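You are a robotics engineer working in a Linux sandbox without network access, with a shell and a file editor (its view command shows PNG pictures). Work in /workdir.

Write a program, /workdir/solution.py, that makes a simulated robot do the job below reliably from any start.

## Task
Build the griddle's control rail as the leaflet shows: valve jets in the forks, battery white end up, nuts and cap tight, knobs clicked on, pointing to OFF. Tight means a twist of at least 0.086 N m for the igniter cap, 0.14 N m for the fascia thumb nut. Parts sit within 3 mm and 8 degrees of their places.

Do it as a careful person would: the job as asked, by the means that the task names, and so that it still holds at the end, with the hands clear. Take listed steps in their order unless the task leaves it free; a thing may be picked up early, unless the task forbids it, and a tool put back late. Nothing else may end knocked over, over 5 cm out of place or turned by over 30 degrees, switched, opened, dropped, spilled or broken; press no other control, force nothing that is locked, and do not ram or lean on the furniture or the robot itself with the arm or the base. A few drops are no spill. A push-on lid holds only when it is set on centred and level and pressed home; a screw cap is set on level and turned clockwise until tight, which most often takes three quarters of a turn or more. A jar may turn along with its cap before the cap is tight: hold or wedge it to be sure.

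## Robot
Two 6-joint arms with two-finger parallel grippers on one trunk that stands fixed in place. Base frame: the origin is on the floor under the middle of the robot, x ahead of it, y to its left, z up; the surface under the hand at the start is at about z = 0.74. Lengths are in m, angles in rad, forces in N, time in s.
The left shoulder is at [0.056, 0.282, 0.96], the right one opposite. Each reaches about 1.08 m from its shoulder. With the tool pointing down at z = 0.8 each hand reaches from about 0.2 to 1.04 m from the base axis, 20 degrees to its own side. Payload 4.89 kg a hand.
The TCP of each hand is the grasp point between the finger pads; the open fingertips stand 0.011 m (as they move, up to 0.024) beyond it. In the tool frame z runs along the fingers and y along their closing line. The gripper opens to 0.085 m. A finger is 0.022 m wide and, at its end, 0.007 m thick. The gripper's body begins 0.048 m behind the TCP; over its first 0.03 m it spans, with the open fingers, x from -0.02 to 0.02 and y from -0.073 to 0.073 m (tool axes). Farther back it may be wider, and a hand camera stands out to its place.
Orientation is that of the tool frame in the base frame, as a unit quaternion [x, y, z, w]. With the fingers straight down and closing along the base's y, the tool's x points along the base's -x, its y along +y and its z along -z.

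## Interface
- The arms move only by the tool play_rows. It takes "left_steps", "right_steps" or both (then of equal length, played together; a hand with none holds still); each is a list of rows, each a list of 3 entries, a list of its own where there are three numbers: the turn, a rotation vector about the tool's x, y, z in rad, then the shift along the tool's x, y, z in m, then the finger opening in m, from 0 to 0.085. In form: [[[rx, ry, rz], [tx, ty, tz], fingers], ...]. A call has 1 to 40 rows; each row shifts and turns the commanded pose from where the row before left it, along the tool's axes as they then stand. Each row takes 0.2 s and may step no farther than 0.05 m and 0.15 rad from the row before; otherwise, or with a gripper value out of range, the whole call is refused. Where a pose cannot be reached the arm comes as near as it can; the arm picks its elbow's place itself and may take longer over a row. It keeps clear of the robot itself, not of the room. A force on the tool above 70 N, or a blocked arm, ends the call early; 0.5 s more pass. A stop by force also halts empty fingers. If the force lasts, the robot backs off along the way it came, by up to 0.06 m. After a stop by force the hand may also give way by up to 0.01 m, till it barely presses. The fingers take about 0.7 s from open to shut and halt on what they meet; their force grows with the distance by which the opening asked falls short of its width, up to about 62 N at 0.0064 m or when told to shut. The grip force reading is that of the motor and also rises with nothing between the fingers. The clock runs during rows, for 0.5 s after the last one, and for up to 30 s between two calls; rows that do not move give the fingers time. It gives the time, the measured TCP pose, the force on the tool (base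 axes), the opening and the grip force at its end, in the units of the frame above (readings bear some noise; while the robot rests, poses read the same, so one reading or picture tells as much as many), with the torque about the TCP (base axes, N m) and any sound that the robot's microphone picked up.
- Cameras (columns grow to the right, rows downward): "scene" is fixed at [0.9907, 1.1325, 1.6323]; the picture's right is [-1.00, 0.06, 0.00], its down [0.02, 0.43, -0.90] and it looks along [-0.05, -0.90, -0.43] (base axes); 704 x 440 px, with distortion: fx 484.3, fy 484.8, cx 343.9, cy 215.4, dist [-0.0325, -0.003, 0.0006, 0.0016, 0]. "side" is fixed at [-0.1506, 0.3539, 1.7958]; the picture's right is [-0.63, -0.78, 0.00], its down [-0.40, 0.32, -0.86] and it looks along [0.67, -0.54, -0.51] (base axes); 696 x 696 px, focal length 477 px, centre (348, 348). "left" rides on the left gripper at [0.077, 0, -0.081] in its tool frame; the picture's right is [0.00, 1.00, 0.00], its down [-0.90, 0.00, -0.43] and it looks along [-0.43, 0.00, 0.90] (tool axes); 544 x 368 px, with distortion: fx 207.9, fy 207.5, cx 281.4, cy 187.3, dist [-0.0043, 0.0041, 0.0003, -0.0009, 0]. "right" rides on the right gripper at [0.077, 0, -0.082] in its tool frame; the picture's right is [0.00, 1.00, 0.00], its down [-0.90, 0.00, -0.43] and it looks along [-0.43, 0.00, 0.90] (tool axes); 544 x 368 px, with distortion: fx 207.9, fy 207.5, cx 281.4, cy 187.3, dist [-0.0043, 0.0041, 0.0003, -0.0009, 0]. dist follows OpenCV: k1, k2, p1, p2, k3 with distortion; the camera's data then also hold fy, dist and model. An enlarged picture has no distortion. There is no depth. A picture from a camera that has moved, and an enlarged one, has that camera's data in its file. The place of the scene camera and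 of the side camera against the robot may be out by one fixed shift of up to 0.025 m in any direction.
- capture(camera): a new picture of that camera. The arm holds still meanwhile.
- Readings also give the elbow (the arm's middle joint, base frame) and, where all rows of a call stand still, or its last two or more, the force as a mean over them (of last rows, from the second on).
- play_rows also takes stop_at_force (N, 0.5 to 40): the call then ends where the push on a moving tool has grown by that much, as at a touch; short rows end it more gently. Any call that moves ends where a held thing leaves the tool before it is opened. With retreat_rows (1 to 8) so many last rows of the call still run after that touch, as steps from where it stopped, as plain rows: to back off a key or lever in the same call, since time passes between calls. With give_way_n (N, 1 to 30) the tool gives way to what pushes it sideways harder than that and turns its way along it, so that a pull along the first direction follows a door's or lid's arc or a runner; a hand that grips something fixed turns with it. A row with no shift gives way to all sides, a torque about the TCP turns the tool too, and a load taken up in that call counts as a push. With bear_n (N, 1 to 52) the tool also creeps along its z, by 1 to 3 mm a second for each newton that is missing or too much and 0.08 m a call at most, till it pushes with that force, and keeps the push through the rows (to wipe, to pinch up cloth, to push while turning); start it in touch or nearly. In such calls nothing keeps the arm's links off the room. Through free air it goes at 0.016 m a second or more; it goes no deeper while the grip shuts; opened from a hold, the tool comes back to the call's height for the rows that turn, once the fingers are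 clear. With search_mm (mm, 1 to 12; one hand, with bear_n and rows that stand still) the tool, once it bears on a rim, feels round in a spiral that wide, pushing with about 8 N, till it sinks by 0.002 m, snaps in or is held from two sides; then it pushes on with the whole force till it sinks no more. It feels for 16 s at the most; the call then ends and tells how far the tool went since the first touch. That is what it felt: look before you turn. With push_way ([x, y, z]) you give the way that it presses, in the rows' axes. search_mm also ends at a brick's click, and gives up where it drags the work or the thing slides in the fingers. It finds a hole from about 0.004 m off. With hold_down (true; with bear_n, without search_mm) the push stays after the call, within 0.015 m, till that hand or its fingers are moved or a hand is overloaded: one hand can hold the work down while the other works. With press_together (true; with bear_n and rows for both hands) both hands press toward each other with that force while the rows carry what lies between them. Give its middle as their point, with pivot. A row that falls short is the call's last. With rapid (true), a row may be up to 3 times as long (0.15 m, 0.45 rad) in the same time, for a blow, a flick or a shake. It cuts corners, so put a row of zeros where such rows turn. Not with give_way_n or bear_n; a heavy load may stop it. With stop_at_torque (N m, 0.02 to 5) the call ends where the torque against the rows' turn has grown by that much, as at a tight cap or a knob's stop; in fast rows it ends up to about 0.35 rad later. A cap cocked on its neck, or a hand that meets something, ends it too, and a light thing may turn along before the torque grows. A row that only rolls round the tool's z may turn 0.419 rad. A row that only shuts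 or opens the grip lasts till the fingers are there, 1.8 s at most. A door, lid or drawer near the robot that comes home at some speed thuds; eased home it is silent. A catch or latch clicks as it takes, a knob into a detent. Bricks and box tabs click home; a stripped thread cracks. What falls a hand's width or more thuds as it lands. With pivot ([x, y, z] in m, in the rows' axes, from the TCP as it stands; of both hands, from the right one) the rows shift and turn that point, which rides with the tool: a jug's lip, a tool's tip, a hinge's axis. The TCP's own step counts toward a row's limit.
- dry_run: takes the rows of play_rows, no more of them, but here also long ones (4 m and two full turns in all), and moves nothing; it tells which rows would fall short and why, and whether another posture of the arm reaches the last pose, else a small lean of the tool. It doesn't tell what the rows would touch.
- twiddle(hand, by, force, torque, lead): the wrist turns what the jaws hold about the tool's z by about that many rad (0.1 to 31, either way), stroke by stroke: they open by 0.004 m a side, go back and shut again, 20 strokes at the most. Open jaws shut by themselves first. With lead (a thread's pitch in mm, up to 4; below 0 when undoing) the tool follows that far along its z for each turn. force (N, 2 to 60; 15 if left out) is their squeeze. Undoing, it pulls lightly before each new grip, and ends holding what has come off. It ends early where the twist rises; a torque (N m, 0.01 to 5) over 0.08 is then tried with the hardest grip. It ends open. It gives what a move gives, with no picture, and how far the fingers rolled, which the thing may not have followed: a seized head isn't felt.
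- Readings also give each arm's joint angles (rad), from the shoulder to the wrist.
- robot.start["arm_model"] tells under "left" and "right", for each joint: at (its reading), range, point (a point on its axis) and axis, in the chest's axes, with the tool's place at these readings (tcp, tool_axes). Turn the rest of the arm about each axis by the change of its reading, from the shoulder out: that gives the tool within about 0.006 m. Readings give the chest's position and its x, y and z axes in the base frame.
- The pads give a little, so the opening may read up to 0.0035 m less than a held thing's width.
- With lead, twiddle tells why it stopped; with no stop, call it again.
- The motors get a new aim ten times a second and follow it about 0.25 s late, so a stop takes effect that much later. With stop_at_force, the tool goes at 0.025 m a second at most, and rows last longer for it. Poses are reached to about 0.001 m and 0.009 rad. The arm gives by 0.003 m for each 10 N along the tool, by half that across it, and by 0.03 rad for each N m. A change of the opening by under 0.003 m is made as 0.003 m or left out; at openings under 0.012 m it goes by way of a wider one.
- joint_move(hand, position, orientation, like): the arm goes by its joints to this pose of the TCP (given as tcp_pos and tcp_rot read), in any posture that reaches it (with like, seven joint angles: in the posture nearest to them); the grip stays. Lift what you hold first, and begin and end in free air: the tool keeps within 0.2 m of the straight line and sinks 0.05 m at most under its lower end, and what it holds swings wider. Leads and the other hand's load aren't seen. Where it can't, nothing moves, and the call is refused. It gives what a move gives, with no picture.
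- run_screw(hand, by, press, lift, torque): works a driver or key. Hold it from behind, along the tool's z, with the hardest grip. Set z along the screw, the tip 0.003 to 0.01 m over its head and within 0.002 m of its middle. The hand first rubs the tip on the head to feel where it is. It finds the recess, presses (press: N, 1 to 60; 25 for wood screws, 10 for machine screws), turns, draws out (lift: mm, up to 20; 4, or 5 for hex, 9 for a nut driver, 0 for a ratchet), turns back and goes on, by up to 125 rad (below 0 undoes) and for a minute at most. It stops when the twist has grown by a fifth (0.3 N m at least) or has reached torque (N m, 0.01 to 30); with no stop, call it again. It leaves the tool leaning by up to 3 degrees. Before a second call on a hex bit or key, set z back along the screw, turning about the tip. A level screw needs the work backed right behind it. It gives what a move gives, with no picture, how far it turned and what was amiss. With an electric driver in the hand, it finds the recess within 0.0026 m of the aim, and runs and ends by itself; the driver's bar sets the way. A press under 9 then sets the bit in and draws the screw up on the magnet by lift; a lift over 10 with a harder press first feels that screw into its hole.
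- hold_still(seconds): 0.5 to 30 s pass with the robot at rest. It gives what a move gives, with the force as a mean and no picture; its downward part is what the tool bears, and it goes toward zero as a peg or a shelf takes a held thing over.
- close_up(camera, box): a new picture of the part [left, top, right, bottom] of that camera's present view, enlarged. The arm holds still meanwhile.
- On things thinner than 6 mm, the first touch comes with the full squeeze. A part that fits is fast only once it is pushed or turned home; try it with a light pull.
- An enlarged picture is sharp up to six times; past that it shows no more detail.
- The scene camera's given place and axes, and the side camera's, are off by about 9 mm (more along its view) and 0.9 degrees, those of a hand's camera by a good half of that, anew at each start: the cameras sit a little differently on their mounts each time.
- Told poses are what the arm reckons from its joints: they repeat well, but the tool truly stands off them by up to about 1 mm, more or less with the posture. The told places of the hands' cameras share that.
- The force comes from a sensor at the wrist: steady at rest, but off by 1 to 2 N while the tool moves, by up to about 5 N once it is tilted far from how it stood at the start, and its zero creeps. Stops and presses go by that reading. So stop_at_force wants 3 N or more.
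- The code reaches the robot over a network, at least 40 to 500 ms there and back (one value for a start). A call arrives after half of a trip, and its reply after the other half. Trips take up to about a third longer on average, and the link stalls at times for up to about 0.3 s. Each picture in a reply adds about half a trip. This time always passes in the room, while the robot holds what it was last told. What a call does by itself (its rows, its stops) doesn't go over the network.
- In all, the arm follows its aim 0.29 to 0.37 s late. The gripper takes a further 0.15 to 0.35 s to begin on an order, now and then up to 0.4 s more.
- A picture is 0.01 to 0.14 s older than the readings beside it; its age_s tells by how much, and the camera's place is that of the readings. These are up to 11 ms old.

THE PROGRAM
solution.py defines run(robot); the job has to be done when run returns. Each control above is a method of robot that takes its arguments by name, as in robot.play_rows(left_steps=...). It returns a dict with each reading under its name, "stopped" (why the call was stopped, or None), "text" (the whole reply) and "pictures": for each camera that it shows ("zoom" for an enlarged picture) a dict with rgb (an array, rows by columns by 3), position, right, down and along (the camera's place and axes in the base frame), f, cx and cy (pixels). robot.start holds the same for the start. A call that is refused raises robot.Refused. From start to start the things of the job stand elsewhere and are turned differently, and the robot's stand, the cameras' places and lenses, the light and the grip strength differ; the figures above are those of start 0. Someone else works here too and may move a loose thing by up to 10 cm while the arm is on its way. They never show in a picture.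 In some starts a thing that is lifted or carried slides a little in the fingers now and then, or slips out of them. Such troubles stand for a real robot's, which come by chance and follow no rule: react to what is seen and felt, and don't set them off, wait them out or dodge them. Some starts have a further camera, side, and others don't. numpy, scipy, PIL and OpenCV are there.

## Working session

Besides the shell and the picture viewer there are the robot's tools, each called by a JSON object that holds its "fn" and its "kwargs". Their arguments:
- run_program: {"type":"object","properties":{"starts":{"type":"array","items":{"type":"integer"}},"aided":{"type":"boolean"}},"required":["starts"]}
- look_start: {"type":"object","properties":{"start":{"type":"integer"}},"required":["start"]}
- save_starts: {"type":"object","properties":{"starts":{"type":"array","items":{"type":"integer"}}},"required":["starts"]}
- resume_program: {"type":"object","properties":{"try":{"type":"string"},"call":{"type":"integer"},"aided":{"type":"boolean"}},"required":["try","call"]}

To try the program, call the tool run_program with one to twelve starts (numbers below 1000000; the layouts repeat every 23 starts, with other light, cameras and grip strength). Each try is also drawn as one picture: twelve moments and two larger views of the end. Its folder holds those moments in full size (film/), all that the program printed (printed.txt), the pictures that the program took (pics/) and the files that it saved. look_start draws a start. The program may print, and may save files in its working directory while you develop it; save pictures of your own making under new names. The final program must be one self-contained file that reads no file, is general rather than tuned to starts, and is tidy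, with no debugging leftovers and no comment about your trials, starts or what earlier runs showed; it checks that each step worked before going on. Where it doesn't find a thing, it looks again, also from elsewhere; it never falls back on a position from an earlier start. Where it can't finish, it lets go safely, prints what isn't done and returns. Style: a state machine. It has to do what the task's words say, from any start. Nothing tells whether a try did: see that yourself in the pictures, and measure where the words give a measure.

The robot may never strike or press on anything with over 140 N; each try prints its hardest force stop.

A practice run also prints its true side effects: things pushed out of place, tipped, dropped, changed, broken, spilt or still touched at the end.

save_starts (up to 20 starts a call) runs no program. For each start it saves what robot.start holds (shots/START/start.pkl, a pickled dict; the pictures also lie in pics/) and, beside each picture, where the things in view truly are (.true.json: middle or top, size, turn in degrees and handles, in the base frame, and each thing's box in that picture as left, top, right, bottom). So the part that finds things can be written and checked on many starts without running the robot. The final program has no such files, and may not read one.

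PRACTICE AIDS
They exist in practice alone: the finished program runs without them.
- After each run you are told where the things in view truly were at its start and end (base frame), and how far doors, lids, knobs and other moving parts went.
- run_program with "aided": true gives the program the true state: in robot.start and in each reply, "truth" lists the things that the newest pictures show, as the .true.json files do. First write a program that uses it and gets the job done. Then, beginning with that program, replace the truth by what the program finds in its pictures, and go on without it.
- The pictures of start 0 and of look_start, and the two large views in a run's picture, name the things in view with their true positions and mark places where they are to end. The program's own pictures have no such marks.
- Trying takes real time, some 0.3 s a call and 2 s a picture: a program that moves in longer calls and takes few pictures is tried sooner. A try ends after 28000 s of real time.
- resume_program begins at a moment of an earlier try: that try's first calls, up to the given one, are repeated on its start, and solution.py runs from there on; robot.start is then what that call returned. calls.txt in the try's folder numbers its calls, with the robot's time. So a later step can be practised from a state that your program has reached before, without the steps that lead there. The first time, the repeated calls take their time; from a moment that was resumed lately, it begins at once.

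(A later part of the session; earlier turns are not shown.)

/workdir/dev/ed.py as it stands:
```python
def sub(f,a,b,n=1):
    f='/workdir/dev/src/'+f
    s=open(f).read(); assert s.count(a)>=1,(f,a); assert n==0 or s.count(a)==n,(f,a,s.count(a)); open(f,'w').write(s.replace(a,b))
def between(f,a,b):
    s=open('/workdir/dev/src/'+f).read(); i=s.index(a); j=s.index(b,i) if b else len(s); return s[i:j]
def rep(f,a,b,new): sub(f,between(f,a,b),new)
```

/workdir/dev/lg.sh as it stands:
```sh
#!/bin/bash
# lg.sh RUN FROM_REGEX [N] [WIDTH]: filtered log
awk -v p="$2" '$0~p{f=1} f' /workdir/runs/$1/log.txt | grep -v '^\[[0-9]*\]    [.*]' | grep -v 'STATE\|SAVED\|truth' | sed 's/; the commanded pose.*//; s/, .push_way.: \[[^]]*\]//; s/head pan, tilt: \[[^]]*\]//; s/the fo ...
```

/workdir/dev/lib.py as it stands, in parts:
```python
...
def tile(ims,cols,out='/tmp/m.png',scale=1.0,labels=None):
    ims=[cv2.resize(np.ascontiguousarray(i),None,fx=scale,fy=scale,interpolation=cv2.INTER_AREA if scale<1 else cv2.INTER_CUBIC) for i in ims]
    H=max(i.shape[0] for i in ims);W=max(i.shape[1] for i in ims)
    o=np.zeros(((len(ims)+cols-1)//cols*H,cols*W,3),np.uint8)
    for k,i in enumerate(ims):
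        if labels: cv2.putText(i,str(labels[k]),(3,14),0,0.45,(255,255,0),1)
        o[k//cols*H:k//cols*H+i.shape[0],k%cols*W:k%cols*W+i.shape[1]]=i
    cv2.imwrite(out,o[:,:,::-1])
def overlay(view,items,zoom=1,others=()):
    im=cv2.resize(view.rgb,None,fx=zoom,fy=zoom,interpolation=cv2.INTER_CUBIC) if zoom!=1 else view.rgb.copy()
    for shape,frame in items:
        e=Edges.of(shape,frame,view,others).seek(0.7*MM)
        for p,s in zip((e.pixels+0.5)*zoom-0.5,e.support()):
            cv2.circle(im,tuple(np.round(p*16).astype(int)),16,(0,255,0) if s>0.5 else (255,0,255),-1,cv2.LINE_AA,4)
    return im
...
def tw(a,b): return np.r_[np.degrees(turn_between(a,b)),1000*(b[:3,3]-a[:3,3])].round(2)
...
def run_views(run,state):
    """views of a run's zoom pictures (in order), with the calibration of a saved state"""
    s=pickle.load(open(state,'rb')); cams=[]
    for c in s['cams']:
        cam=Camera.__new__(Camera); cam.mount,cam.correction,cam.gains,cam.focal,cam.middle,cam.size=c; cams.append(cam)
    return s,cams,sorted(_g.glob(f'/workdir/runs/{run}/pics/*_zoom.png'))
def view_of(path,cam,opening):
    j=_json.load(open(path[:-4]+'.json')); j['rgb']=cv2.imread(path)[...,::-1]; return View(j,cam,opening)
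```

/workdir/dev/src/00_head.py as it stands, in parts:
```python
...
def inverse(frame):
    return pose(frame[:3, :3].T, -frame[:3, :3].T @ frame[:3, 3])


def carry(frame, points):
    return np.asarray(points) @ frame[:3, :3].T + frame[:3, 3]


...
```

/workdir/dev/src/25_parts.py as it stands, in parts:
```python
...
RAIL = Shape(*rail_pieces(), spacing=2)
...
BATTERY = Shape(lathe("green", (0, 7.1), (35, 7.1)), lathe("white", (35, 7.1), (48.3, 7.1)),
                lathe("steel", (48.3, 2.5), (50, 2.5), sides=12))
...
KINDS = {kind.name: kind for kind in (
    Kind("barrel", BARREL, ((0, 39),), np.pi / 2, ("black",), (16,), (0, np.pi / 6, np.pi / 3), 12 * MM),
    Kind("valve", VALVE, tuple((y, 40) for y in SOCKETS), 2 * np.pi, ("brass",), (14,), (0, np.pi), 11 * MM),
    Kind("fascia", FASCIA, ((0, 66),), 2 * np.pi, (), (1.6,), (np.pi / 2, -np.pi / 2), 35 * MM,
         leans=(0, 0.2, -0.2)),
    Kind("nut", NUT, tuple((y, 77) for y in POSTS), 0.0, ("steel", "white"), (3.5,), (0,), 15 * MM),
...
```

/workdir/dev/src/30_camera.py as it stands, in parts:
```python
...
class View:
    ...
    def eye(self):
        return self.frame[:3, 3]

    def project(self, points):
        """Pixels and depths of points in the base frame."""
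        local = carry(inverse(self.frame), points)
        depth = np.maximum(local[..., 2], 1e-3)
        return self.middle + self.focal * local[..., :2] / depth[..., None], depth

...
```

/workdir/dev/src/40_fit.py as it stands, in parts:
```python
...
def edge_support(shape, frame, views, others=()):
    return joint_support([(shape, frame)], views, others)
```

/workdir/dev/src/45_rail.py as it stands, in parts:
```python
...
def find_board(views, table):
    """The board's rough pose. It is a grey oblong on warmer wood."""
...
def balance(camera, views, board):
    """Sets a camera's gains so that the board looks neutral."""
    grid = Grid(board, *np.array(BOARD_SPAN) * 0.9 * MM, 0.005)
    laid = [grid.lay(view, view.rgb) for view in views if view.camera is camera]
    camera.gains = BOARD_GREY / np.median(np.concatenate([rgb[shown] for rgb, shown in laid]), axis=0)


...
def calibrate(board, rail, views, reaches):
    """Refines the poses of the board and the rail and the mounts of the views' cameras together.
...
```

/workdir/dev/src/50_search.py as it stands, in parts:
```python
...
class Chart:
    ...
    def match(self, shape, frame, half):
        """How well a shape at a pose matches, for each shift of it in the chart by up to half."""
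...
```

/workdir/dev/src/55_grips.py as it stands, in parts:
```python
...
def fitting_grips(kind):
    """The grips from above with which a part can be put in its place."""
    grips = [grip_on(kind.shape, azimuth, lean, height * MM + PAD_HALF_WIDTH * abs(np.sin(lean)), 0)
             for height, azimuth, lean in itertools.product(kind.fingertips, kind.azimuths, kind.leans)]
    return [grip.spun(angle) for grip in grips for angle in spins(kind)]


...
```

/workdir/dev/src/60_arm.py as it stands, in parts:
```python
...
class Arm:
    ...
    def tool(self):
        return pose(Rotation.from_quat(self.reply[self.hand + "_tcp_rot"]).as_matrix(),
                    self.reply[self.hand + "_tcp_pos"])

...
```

View /tmp/m.png

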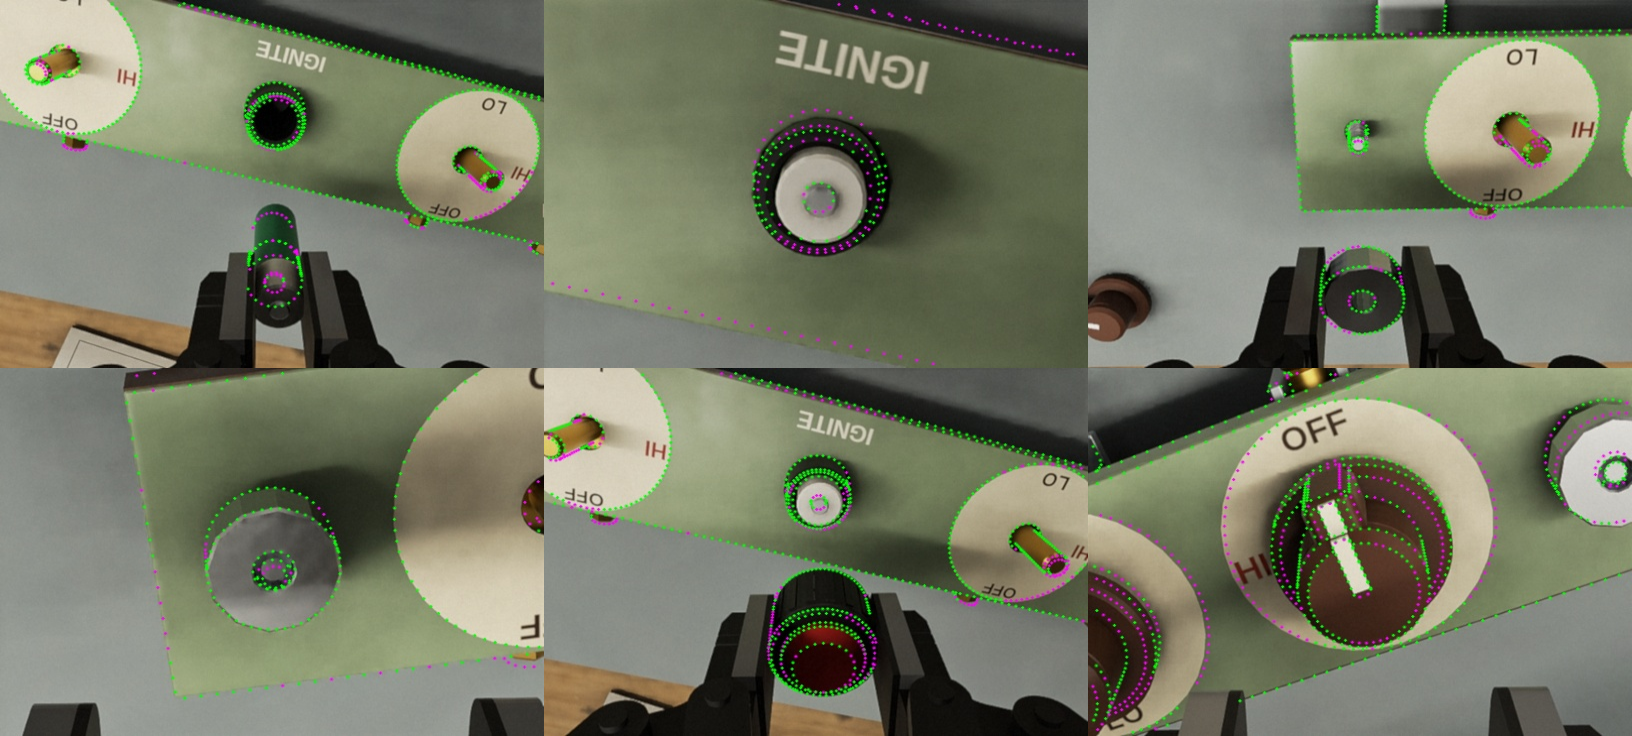

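```bash
cd /workdir/runs; grep "gauge\|rough\|bar " 014_start*/log.txt | cut -c1-220; /workdir/dev/lg.sh 014_start1 'MOVE fascia' 200 260 | grep -v "HAVE\|still there\|inspect" | head -75
```

```text
014_start0/log.txt:[12] rough 0.8434
014_start0/log.txt:[26] gauge right [ 0.7941 -0.0664  0.7521] [ 0.7927 -0.0668  0.7521] 0.7611 [-0.002  -0.0008  0.0028]
014_start0/log.txt:[41] gauge left [ 0.7938 -0.0653  0.753 ] [ 0.7923 -0.0651  0.753 ] 0.761 [-0.0015  0.0027  0.0019]
014_start1/log.txt:[12] rough 0.7522
014_start1/log.txt:[26] gauge right [ 0.8455 -0.0142  0.753 ] [ 0.8448 -0.014   0.753 ] 0.7049 [0.0006 0.0007 0.0053]
014_start1/log.txt:[41] gauge left [ 0.8456 -0.0145  0.7531] [ 0.8438 -0.0159  0.7531] 0.7456 [-0.0036  0.006  -0.0121]
014_start2/log.txt:[12] rough 0.8257
014_start2/log.txt:[26] gauge right [ 0.7947 -0.1142  0.7521] [ 0.7938 -0.1121  0.7521] 0.7295 [-0.0032  0.0035 -0.0059]
014_start2/log.txt:[41] gauge left [ 0.7956 -0.1173  0.7576] [ 0.7944 -0.1167  0.7576] 0.4687 [-0.0028 -0.0025 -0.0012]
014_start2/log.txt:[54] rough 0.7934
014_start2/log.txt:[68] gauge right [ 0.7945 -0.1171  0.7465] [ 0.794  -0.1169  0.7465] 0.381 [-0.0028 -0.0022 -0.0027]
014_start2/log.txt:[82] rough 0.7921
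014_start2/log.txt:[96] gauge right [ 0.7949 -0.1142  0.7523] [ 0.7936 -0.1131  0.7523] 0.7032 [-0.0031  0.0027 -0.0057]
014_start2/log.txt:[111] gauge left [ 0.7939 -0.1146  0.7532] [ 0.7919 -0.116   0.7532] 0.7376 [-0.0023 -0.0069  0.0017]
[213] MOVE fascia [975.8 -14.1 758.7] yaw 0.2 tilt 1.3 s 0.88 False [0.9514 0.185 0.753 ]
[218] refound fascia [975.3 -13.9 758.6] yaw 0.1 tilt 0.6 s 0.76 [-0.4939 0.1859 -0.08 ]
[220] > 8 l {'stop_at_force': 6} [973.5 215.7 783.2] F [ 0. 0.3 -0.3] M [-0.04 0. 0.01] w 0.0 
[223] > 8 r {'stop_at_force': 6} [ 972.5 -248.3 781.9] F [-0.2 -1.4 -0.6] M [ 0.19 -0.04 0.06] w 0.0 
[226] > 26 l {'bear_n': 14, 'press_together': True} [949.4 380.9 783.3] F [-1.2 0.8 0.8] M [-0.09 -0.13 0. ] w 0.0 
[228] MOVE fascia [951.4 185. 758.4] yaw 0.0 tilt 0.0 s 0.88 ('left', True, 0.004) [ 0.8454 -0.0138 0.819 ]
[234] track 0.73 [-0. -0. -0.31 -0.95 -0.43 0.62]
[237] refound fascia [950.7 185.4 758.3] yaw 3.0 tilt 0.0 s -0.21 [-0.6725 0.4062 -0.125 ]
[237] SETBACK the fascia is not where it was
[238] > hold_still r {'seconds': 0.5} [ 481.2 -599.9 1050.6] F [-0.2 -0.1 -0.3] M [-0.01 -0.01 0.02] w 0.0853 
[251] track 0.75 [-0. -0. 0.02 0.22 0.25 1.02]
[251] fascia matches [0.45]
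[251] MOVE fascia [967.4 55.2 759.4] yaw -0.1 tilt 1.0 s 0.84 False [0.9514 0.185 0.753 ]
[256] refound fascia [967.3 55. 759.2] yaw -0.1 tilt 0.2 s 0.79 [-0.1774 -0.2206 -0.2616]
[258] > 8 l {'stop_at_force': 6} [968.5 285.9 782.1] F [-0.4 0.5 1.4] M [-0.06 -0.06 0.01] w 0.0 
[261] > 8 r {'stop_at_force': 6} [ 963.4 -178.8 781. ] F [-0.6 -1.4 -1.1] M [ 0.19 -0.1 0.05] w 0.0 
[264] > 22 l {'bear_n': 14, 'press_together': True} [953.5 391.6 779.4] F [-0.5 0.1 0.3] M [-0.01 -0.06 0.01] w 0.0 
[266] MOVE fascia [951.4 185. 758.4] yaw -0.3 tilt 0.0 s 0.84 ('left', True, 0.004) [ 0.8447 -0.014 0.819 ]
[272] track 0.71 [ 0. -0. -0.04 -0.14 -0.36 0.47]
[275] refound fascia [959.5 188.8 758.2] yaw -0.1 tilt 0.0 s 0.63 [ 8.1117 3.8522 -0.2 ]
[277] > 13 l {'stop_at_force': 5} [960.3 193.4 775.1] F [-0.7 0.4 -0.7] M [-0.07 -0.1 0.03] w 0.0692 
[279] shut 0.058 0.058
[282] hold 0.43 True [-0.04 0.14 -0.16 -0.01 0.13 0.34]
[282] hold 0.51 False [-0. 0.54 -0.06 -1.95 0.22 0.69]
[282] track 0.77 [-0. -0. -0. 0.38 0.19 0.16]
[286] > 22 l {'stop_at_force': 4} [844.9 -9.9 868.8] F [-1. 0.2 -1.6] M [ 0.26 -0.12 0.06] w 0.058 | stopped in row 10 (left hand): touch
[286] touch (26.62, ([0.12, 0.24]), ([-0.17, -0.15, -0.07]))
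[287] > 5 l {'bear_n': 10} [845. -10. 868.8] F [-2.3 0.5 8.1] M [ 0.21 -0.06 0.04] w 0.058 
[288] hold 0.44 True [ 0.09 0.09 0.21 -0. -0.18 -0.46]
[288] hold 0.52 False [ 0.05 0.67 0.15 -1.88 0.02 0.62]
[288] height (27.08, ([0.14, 0.2 ]), ([-0.16, -0.34, -0.27]))
[289] > 3 l {'bear_n': 10, 'search_mm': 4} [848.7 -7.4 868.3] F [0.4 1.2 4.5] M [-0.06 -0.11 0.16] w 0.058 the left tool went since the first touch: [0.0036, 0.0025, -0.0006] | 
[290] > 5 l {'bear_n': 10} [848.6 -7.3 868.3] F [0.1 0.7 6.6] M [-0.07 -0.16 0.17] w 0.058 
[291] > 5 l {'bear_n': 2} [847.9 -7.3 868.4] F [-0.9 0.1 -1.8] M [-0.08 -0.09 0.02] w 0.058 
[292] hold 0.44 True [ 0.01 0.09 0.02 -0.03 -0.05 -0.75]
[292] hold 0.52 False [ 0.03 0.6 -0.03 -2.01 0.12 0.26]
[292] height (27.42, ([2.89, 3.03]), ([-0.07, -0.28, -1.27]))
[295] hold 0.42 True [-0.06 0.09 -0.22 0.61 0.16 0.46]
[295] hold 0.52 False [-0.01 0.7 -0.09 -1.95 0.22 1.23]
[295] track 0.76 [-0. 0. -0. 0.03 -0.2 0.21]
[299] > 22 l {'stop_at_force': 4} [844.9 -10.7 868.3] F [-1.1 0.7 -1.4] M [ 0.07 -0.16 0.05] w 0.058 | stopped in row 10 (left hand): touch
[299] touch (26.7, ([-0.1 , 0.31]), ([-0.08, 0.23, 0.12]))
[300] > 5 l {'bear_n': 10} [845. -10.8 868.3] F [-2.3 0.4 6.6] M [ 0.18 -0.17 0.06] w 0.058 
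[301] hold 0.43 True [ 0.08 0.06 0.19 -0.02 -0.12 -0.48]
[301] hold 0.52 False [ 0.09 0.32 0.2 -2.63 -0.03 0.36]
[301] height (27.18, ([-0.03, 0.27]), ([-0.1 , 0.03, -0.06]))
[302] > 3 l {'bear_n': 10, 'search_mm': 4} [844.5 -15.1 867.4] F [-2.2 0.9 4.5] M [-0.28 -0.14 -0.2 ] w 0.058 the left tool went since the first touch: [-0.0008, -0.0041, -0.0008] | 
[303] > 5 l {'bear_n': 10} [844.5 -15.1 867.3] F [-2.3 0.9 5.8] M [-0.22 -0.13 -0.21] w 0.058 
[304] > 5 l {'bear_n': 2} [844. -15.2 868.2] F [-2. 0.6 -1. ] M [-0.16 -0.18 -0.04] w 0.058 
[305] hold 0.42 False [ 0.04 0.2 0.08 0. -0.06 -0.92]
[305] hold 0.52 True [-0.01 1.12 -0.04 -2.62 0.2 0.57]
[305] height (27.09, ([-1.02, -6.77]), ([ 0.86, -0.02, -1.81]))
[308] hold 0.5 True [ 0. -0.09 -0.06 -0.05 0.07 -0.1 ]
[308] hold 0.5 False [-0. -0.19 -0.06 -0.1 0.08 -0.12]
[308] track 0.76 [ 0. 0. -0. 0.22 -0.03 0.1 ]
[312] > 22 l {'stop_at_force': 4} [844.6 -8.2 867.4] F [-0.3 0.8 -1.7] M [ 0.11 -0.05 0.02] w 0.058 | stopped in row 10 (left hand): touch
[312] touch (26.56, ([-0.47, 0.03]), ([ 0.28, 0.18, -0.14]))
[313] > 5 l {'bear_n': 10} [844.8 -8.2 867.4] F [-2. 0.7 6.5] M [ 0.25 -0.04 0.04] w 0.058 
[314] hold 0.52 True [ 0.07 0.01 0.07 -0.05 -0.1 -0.3 ]
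[314] hold 0.51 False [ 0.07 -0.02 0.07 -0.08 -0.11 -0.29]
[314] height (26.88, ([-0.32, -0.01]), ([ 0.12, 0.06, -0.29]))
[315] > 3 l {'bear_n': 10, 'search_mm': 4} [847.6 -6.9 867.3] F [-0.9 2.1 7. ] M [-0.02 -0.08 -0.16] w 0.058 the left tool went since the first touch: [0.0028, 0.0011, -0.0002] | 
[316] > 5 l {'bear_n': 10} [848. -7.2 867.3] F [-1.1 2.4 8.2] M [-0.04 -0.03 -0.15] w 0.058 
[317] > 5 l {'bear_n': 2} [847.6 -7.8 867.9] F [-1.6 1.2 -0.1] M [-0.18 -0.18 0.01] w 0.058 
[318] hold 0.5 True [ 0.08 0.16 0.12 -0.19 -0.18 -1.33]
[318] hold 0.52 False [ 0.04 0.6 0.07 -0.18 -0.11 -0.86]
[318] height (28.78, ([2.27, 0.31]), ([-0.29, 0.2 , -0.36]))
[318] SETBACK the fascia does not go into its place
[319] > hold_still r {'seconds': 0.5} [ 480.2 -600.5 1048.9] F [-0.3 -0.6 -0.6] M [ 0.07 -0.03 0.03] w 0.0853 
[323] hold 0.48 False [ 0.04 0.05 0.08 -0.06 -0.11 -0.03]
[323] hold 0.53 True [-0.07 1. -0.19 0.17 0.25 1.04]
[325] > 5 l {'stop_at_force': 4} [958.9 195.5 778. ] F [-0.5 -0.1 -2.6] M [ 0.2 -0.08 0.04] w 0.058 
[326] > 9 l {'stop_at_force': 3} [958.4 194.7 773.5] F [-0.3 0.7 -2.4] M [ 0.09 -0.05 0.02] w 0.058 | stopped in row 8 (left hand): touch
[339] track 0.76 [-0. -0. 0.01 -0.58 0.4 0.55]
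[339] MOVE fascia [958.6 188.2 758.2] yaw -0.1 tilt 0.0 s 0.00 ('left', True, 0.004) [ 0.8446 -0.014 0.819 ]
```

```bash
cd /workdir/runs/014_start1; cat > /workdir/dev/sh.py <<'EOF'
import cv2,numpy as np,sys
cols=int(sys.argv[1]); sc=float(sys.argv[2]); ims=[cv2.resize(cv2.imread(f),(int(544*sc),int(368*sc)),interpolation=cv2.INTER_AREA) for f in sys.argv[3:]]
for i,f in zip(ims,sys.argv[3:]): cv2.putText(i,f.split('/')[-1][:-4],(3,14),0,0.45,(0,255,255),1)
while len(ims)%cols: ims.append(ims[0]*0)
cv2.imwrite('/tmp/m.png',np.vstack([np.hstack(ims[k:k+cols]) for k in range(0,len(ims),cols)]))
EOF
ls *.jpg | tr '\n' ' '; python3 /workdir/dev/sh.py 2 1.3 refound_237.jpg refound_275.jpg present_282.jpg $(ls present_*.jpg | sort -t_ -k2 -n | awk -F'[_.]' '$2>500' | head -1); grep -n "truth" log.txt | grep fascia | sed -E "s/.*(\[[0-9]+\]) truth.*\('control fascia', ([^)]*)\).*/\1 \2/" | cut -c1-100 | head -20
```

```text
after_113.jpg after_134.jpg after_152.jpg after_175.jpg after_213.jpg after_610.jpg after_639.jpg after_669.jpg after_685.jpg after_710.jpg after_732.jpg after_754.jpg after_805.jpg after_827.jpg on_625.jpg on_655.jpg on_700.jpg present_104.jpg present_122.jpg present_143.jpg present_163.jpg present_200.jpg present_282.jpg present_295.jpg present_308.jpg present_355.jpg present_368.jpg present_381.jpg present_489.jpg present_502.jpg present_515.jpg present_598.jpg present_619.jpg present_649.jpg present_678.jpg present_694.jpg present_719.jpg present_741.jpg present_792.jpg present_814.jpg refound_115.jpg refound_136.jpg refound_156.jpg refound_178.jpg refound_193.jpg refound_218.jpg refound_237.jpg refound_256.jpg refound_275.jpg refound_348.jpg refound_417.jpg refound_442.jpg refound_462.jpg refound_482.jpg refound_551.jpg refound_571.jpg refound_591.jpg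 refound_612.jpg refound_642.jpg refound_671.jpg refound_687.jpg refound_712.jpg refound_734.jpg refound_756.jpg refound_770.jpg refound_785.jpg refound_807.jpg refound_97.jpg tw_628.jpg tw_630.jpg tw_632.jpg tw_634.jpg tw_636.jpg tw_658.jpg tw_660.jpg tw_662.jpg tw_664.jpg tw_666.jpg tw_703.jpg tw_705.jpg tw_707.jpg [95] [0.975, -0.015, 0.757], -90.0, 0, [0.752, 0.763]
[251] [0.967, 0.054, 0.757], -90.0, 0, [0.752, 0.763]
[339] [0.959, 0.123, 0.757], -90.0, 0, [0.752, 0.763]
[412] [0.96, 0.125, 0.757], -90.0, 0, [0.752, 0.763]
[437] [0.96, 0.125, 0.757], -90.0, 0, [0.752, 0.763]
[457] [0.96, 0.125, 0.757], -90.0, 0, [0.752, 0.763]
[546] [0.956, 0.158, 0.757], -90.0, 0, [0.752, 0.763]
[566] [0.956, 0.158, 0.757], -90.0, 0, [0.752, 0.763]
[610] [0.845, -0.016, 0.824], -90.0, 0, [0.819, 0.83]
1128:[625] truth [('fascia thumb nut', [0.846, 0.18, 0.843], 157.0, 0, [0.836, 0.85]), ('fascia thum
1133:[628] truth [('fascia thumb nut', [0.846, 0.18, 0.842], 156.0, 0, [0.835, 0.849]), ('fascia thu
1137:[630] truth [('fascia thumb nut', [0.846, 0.18, 0.841], 156.0, 0, [0.834, 0.848]), ('fascia thu
1141:[632] truth [('fascia thumb nut', [0.846, 0.18, 0.84], 155.0, 0, [0.833, 0.847]), ('fascia thum
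1145:[634] truth [('fascia thumb nut', [0.846, 0.18, 0.839], 153.0, 0, [0.832, 0.846]), ('fascia thu
1149:[636] truth [('fascia thumb nut', [0.846, 0.18, 0.838], 151.0, 0, [0.831, 0.845]), ('fascia thu
1155:[639] truth [('fascia thumb nut', [0.846, 0.18, 0.838], 151.0, 0, [0.831, 0.845]), ('fascia thu
1187:[655] truth [('fascia thumb nut', [0.846, 0.18, 0.838], 151.0, 0, [0.831, 0.845]), ('fascia thu
1192:[658] truth [('fascia thumb nut', [0.846, 0.18, 0.838], 151.0, 0, [0.831, 0.845]), ('fascia thu
1196:[660] truth [('fascia thumb nut', [0.846, 0.18, 0.838], 151.0, 0, [0.831, 0.845]), ('fascia thu
1200:[662] truth [('fascia thumb nut', [0.846, 0.18, 0.838], 151.0, 0, [0.831, 0.845]), ('fascia thu
```

View /tmp/m.png

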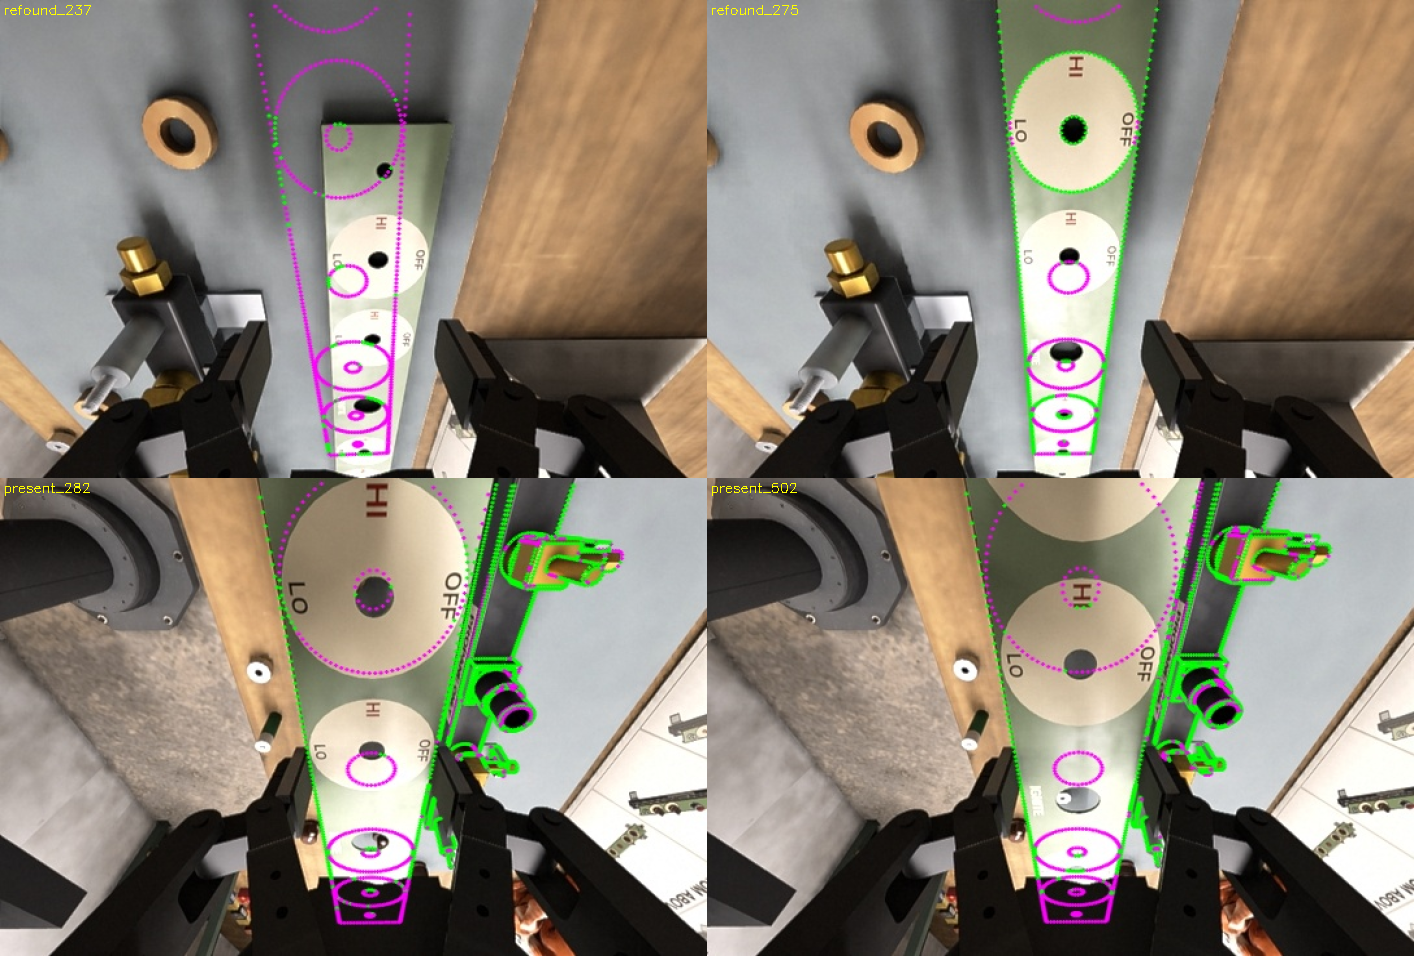

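```bash
cd /workdir/dev
ls ../runs/014_start2/pics | head -40 | tr '\n' ' '; cat > _s.py <<'EOF'
from lib import *
import lib
s,cams,paths=run_views('014_start2','/workdir/runs/014_start2/state1.pk')
good=[c.correction.copy() for c in cams]
log=[l for l in open('/workdir/runs/014_start2/log.txt') if '* close_up' in l]
hands=[0 if 'left' in l else 1 for l in log]
V=[view_of(p,cams[h],0.085) for p,h in zip(paths[:60],hands)]
print(hands[:60])
for sv,gs in ((V[:5],[V[5:12],V[12:19]]),(V[19:24],[V[24:31]])):
  for reaches in ((6,4,3,2,1.5,1.2,1,.8,.6,.6),(12,9,6,4,3,2,1.5,1.2,1,.8,.6,.6)):
    B=find_board(sv,0.74)
    for c in cams: c.correction=np.eye(4); balance(c,sv,B)
    B,R=calibrate(B,B,sv,(16,12,9,6,4,3)); print('rough',tw(s['rail'],R),[tw(g,c.correction) for g,c in zip(good,cams)])
    for g in gs:
        b,r=calibrate(B,R,g+[v for v in sv if v.camera is g[0].camera],reaches); print('  ',round(edge_support(RAIL,r,g),2),tw(s['rail'],r),tw(good[cams.index(g[0].camera)],g[0].camera.correction))
EOF
timeout 500 python3 _s.py
```

```text
000_left.json 000_left.png 000_right.json 000_right.png 000_scene.json 000_scene.png 000_side.json 000_side.png 004_zoom.json 004_zoom.png 006_zoom.json 006_zoom.png 010_zoom.json 010_zoom.png 013_zoom.json 013_zoom.png 015_zoom.json 015_zoom.png 018_zoom.json 018_zoom.png 020_zoom.json 020_zoom.png 023_zoom.json 023_zoom.png 026_zoom.json 026_zoom.png 028_zoom.json 028_zoom.png 031_zoom.json 031_zoom.png 033_zoom.json 033_zoom.png 037_zoom.json 037_zoom.png 040_zoom.json 040_zoom.png 042_zoom.json 042_zoom.png 045_zoom.json 045_zoom.png [0, 0, 1, 1, 1, 1, 1, 1, 1, 1, 1, 1, 0, 0, 0, 0, 0, 0, 0, 0, 0, 1, 1, 1, 1, 1, 1, 1, 1, 1, 1, 0, 0, 1, 1, 1, 1, 1, 1, 1, 1, 1, 1, 0, 0, 0, 0, 0, 0, 0, 1, 1, 1, 1, 1, 1, 1, 1, 1, 1]
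rough [ 0.01  0.   -0.13  0.55 -6.17 -3.07] [array([ 0.07,  0.06, -0.05,  0.47,  4.27,  1.84]), array([ 0.51, -0.16, -0.15,  1.31, -3.29, -1.44])]
   0.73 [ 0.02  0.04 -0.15  0.55 -0.05 -0.62] [ 0.16  0.03  0.01 -0.07  0.73 -0.26]
   0.47 [-0.01  0.01  0.12  1.37 -3.17  4.91] [-0.04  0.25 -0.3  -0.56  4.41 -3.  ]
rough [ 0.01  0.   -0.13  0.55 -6.17 -3.07] [array([ 0.07,  0.06, -0.05,  0.47,  4.27,  1.84]), array([ 0.51, -0.16, -0.15,  1.31, -3.29, -1.44])]
   0.73 [ 0.01  0.04 -0.15  0.55 -0.05 -0.62] [ 0.17  0.03  0.01 -0.07  0.75 -0.25]
   0.74 [ 0.    0.01 -0.08  0.25 -0.52  0.16] [-0.02  0.13 -0.19 -0.47 -0.17  0.36]
rough [-0.    0.   -0.09  0.11 -7.18 -2.16] [array([-0.12, -0.01, -0.05,  1.38,  3.06, -0.11]), array([ 0.36, -0.22, -0.23,  2.12, -4.7 , -2.65])]
   0.38 [-0.01  0.   -0.06  0.35 -2.97 -6.24] [ 0.05  0.01 -0.12  0.37 -4.89  3.01]
rough [-0.    0.   -0.09  0.11 -7.18 -2.16] [array([-0.12, -0.01, -0.05,  1.38,  3.06, -0.11]), array([ 0.36, -0.22, -0.23,  2.12, -4.7 , -2.65])]
   0.72 [-0.    0.05 -0.05  0.38 -0.02 -0.73] [ 0.11  0.09 -0.08 -0.24  0.5  -0.43]
```

```bash
cd /workdir/dev; cat >> lib.py <<'EOF'
def run_pics(run,state='state1.pk'):
    """{call number: (path, camera)} of a run's zoom pictures, and the state"""
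    s,cams,paths=run_views(run,f'/workdir/runs/{run}/{state}')
    log=[l for l in open(f'/workdir/runs/{run}/log.txt')]; out={}; k=0; w={'l':.085,'r':.085}
    import re
    for l in log:
        m=re.match(r'\[(\d+)\]    [.>] \S+ ([lr]) .* w ([\d.]+)',l)
        if m: w[m[2]]=float(m[3])
        m=re.match(r'\[(\d+)\]    \* close_up (\w+)',l)
        if m: out[int(m[1])]=(paths[k],cams[m[2]=='right'],w[m[2][0]]); k+=1
    return (lambda n: view_of(*out[n])),s
EOF
grep -h "hold\|MOVE" ../runs/014_start[01]/log.txt | grep -v hold_still | awk '/MOVE/{n=$3} /hold/{print n,$0}' | tr -s ' ' | grep -v fascia | awk '{k=$1 $2; a[k]=a[k] " | " $4 " " $5 " " $6 $7" "$8" "$9" "$10" "$11" "$12; if(!(k in s)){s[k]=1;o[++c]=k}} END{for(i=1;i<=c;i++)print o[i],a[o[i]]}' | cut -c1-150
cat > _t.py <<'EOF'
from lib import *
ims=[]
for run,n in (('014_start2',382),('014_start1',678),('014_start0',None)):
    get,s=run_pics(run)
    if n is None:
        L=open(f'/workdir/runs/{run}/log.txt').read(); import re; n=int(re.search(r'MOVE battery.*?\[(\d+)\] hold',L,re.S)[1])
    v=get(n); g=fitting_grips(KINDS['battery'])[0]; f=v.tool@inverse(g.tool)
    p=v.project(carry(f,BATTERY.centre))[0].astype(int)
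    for im in (np.clip(v.rgb*1.8,0,255).astype(np.uint8),overlay(v,[(BATTERY,f)])): ims.append(im[max(p[1]-75,0):p[1]+95,p[0]-50:p[0]+50])
    print(edge_support(BATTERY,f,[v]))
tile(ims,6,scale=2.5)
EOF
python3 _t.py
```

```text
barrel[106]  | 0.83 True [-0.190.03 0.47 0.13 -0.02 0.51]  | 0.84 False [-0.18-0.18 0.4 0.59 -0.04 0.01] 
valve[124]  | 0.84 True [0.3 0.03 0.08 0.05 0.26 -0.37] | 0.84 False [0.29 -0.01 0.07 0.32 0.26 -0.68]
valve[142]  | 0.8 True [-0.050.03 0. 0.07 0.01 1.05]  | 0.84 False [-0.04-0.23 0.04 1.2 -0.02 0.05] 
valve[160]  | 0.69 True [0.15 0.06 -0.14 0.07 -0.12 1.88] | 0.72 False [0.09 0.69 -0.08 -0.06 -0.12 2.54]
valve[174]  | 0.64 True [-0.130.04 -0.03 0.03 -0.09 1.45]  | 0.73 False [-0.2-0.13 -0.04 1.72 -0.13 -0.16] 
valve[189]  | 0.8 True [-0.36-0.03 -0.24 -0.05 -0.47 0.46]  | 0.8 False [-0.35-0.35 -0.24 0.04 -0.47 0.21] 
valve[234]  | 0.71 True [0.01 0.01 -0.12 0.12 -0.03 0.95] | 0.75 False [0.01 0.49 0.06 0.77 0.08 -0.1
valve[249]  | 0.78 True [0.26 0.01 -0.04 0.02 0. 0.44] | 0.78 False [0.32 0.47 -0.05 -0.32 -0. 0.99]
nut[306]  | 0.8 True [-0.01-0.01 0.34 -0.01 -0.15 1.58]  | 0.8 False [0.01 1.06 0.36 0.32 -0.15 0.98]
nut[322]  | 0.69 False [-0.010.02 -0.09 -0.07 0.03 -1.7 ] | 0.85 True [0.02 1.74 -0.02 -1.73 0.01 0.09]
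nut[353]  | 0.73 True [-0.010.01 -0.02 -0.05 -0.12 0.54]  | 0.87 False [0.04 1.21 0.09 -1.7 -0.18 2.29]
battery[382]  | 0.7 True [0.11 0.01 -0.42 -0.02 -0.13 0.45] | 0.76 False [0.17 0.6 -0.5 -1.76 -0.27 2.73]
cap[398]  | 0.85 True [-0.060.05 -0.02 -0.17 -0.31 0.83]  | 0.88 False [-0.040.25 0.12 -0.75 -0.32 1.53] 
knob[423]  | 0.77 True [-0.020.01 -0.37 -0.12 -0.22 0.28]  | 0.82 False [-0.020.56 -0.29 -0.93 -0.25 1.48] 
knob[445]  | 0.81 True [-0.070.01 -0.66 -0.07 -0.24 0.36]  | 0.81 False [-0.060.06 -0.72 -0.21 -0.24 0.52] 
knob[467]  | 0.7 True [-0.07-0.05 0.18 -0.1 -0.23 -1.06]  | 0.82 False [-0.130.66 0.34 -1.61 -0.33 1.37] 
knob[489]  | 0.81 True [-0.060.08 0.61 -0.02 -0.29 0.87]  | 0.83 False [-0.081.04 0.01 -0.39 -0.28 1.53] 
barrel[104]  | 0.79 True [-0.03-0.02 0.26 0.04 0.17 0.53]  | 0.8 False [-0.03-0.31 0.26 0.26 0.15 0.2 ]
valve[122]  | 0.79 True [0.36 -0. -0.24 -0.01 0.26 1.55] | 0.79 False [0.36 -0.06 -0.24 0.06 0.25 1.48]
valve[128]  | 0.79 True [-0.020.02 -0.1 0.06 0.06 -0.06]  | 0.79 False [-0.030.1 -0.08 0.23 0.06 -0.2 ]
valve[143]  | 0.74 True [-0.290.05 -0.01 -0.01 -0.12 0.23]  | 0.76 False [-0.350.67 0.03 -0.61 -0.07 1.15] 
valve[163]  | 0.72 True [0.07 -0.03 -0.12 -0.02 0.55 0.53] | 0.73 False [0.05 -0.23 -0.13 -0.12 0.55 0.67]
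valve[169]  | 0.73 True [-0.14-0.02 -0.07 -0. 0.17 -0.08]  | 0.74 False [-0.09-0.33 -0.05 0.49 0.15 -0.49] 
valve[185]  | 0.75 True [-0.20.03 0.03 0.05 -0.05 0.64]  | 0.75 False [-0.210.45 0.04 -0.09 -0.03 1.04] 
valve[200]  | 0.56 True [-0.01-0. 0.05 -0.01 0.01 0.16]  | 0.56 False [-0.02-0.01 0.05 -0.13 0.01 0.3 ]
valve[206]  | 0.54 True [-0.03-0. 0.02 -0.04 -0.04 0.42]  | 0.55 False [-0.040.38 0.02 0.19 -0.02 -0.02] 
nut[619]  | 0.75 True [0.01 0.01 -0.08 -0.03 -0.04 -0.49] | 0.87 False [-0.031.52 0.09 -1.96 0.17 2.09] 
nut[649]  | 0.65 True [0.02 0. 0.05 0. 0.18 -0.07] | 0.67 False [0.02 0.27 -0.08 -1.6 0.23 1.85]
battery[678]  | 0.75 True [0.13 -0.04 -0.13 -0.06 0.23 -0.45] | 0.84 False [0.23 0.56 -0.05 -1.89 0.27 2.41]
cap[694]  | 0.84 True [0.09 -0.03 0.05 -0. 0.66 0.29] | 0.83 False [0.09 -0.25 0.15 -0.02 0.65 0.26]
knob[719]  | 0.76 True [0.15 -0.02 -1.22 -0.08 0.61 -0.1 | 0.78 False [0.15 -0.14 -1.1 -0.43 0.63 0.42]
knob[741]  | 0.74 True [0.11 0.01 -0.67 0.01 0.55 0.1 | 0.74 False [0.12 0.12 -0.66 0.08 0.56 -0.
knob[763]  | 0.79 True [0.21 -0.01 -0.89 -0.07 0.66 -0.75] | 0.81 False [0.22 0.01 -0.88 -0.46 0.66 -0.19]
knob[777]  | 0.53 False [0.1 0.02 -1.99 -0.04 0.18 -2.55] | 0.7 True [0.15 -0.11 -0.63 -2.05 0.5 -0.54]
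knob[792]  | 0.74 True [0.15 -0.05 -0.01 -0.13 0.12 -2. | 0.8 False [0.12 0. 0.62 -1.06 0.21 -0.45]
knob[814]  | 0.79 True [0.14 0.01 -0.07 -0.08 0.17 -0.14] | 0.8 False [0.15 0.15 -0.04 -0.24 0.19 0.08]
0.3791837042232293
0.6319383310754183
0.6543263756806597
```

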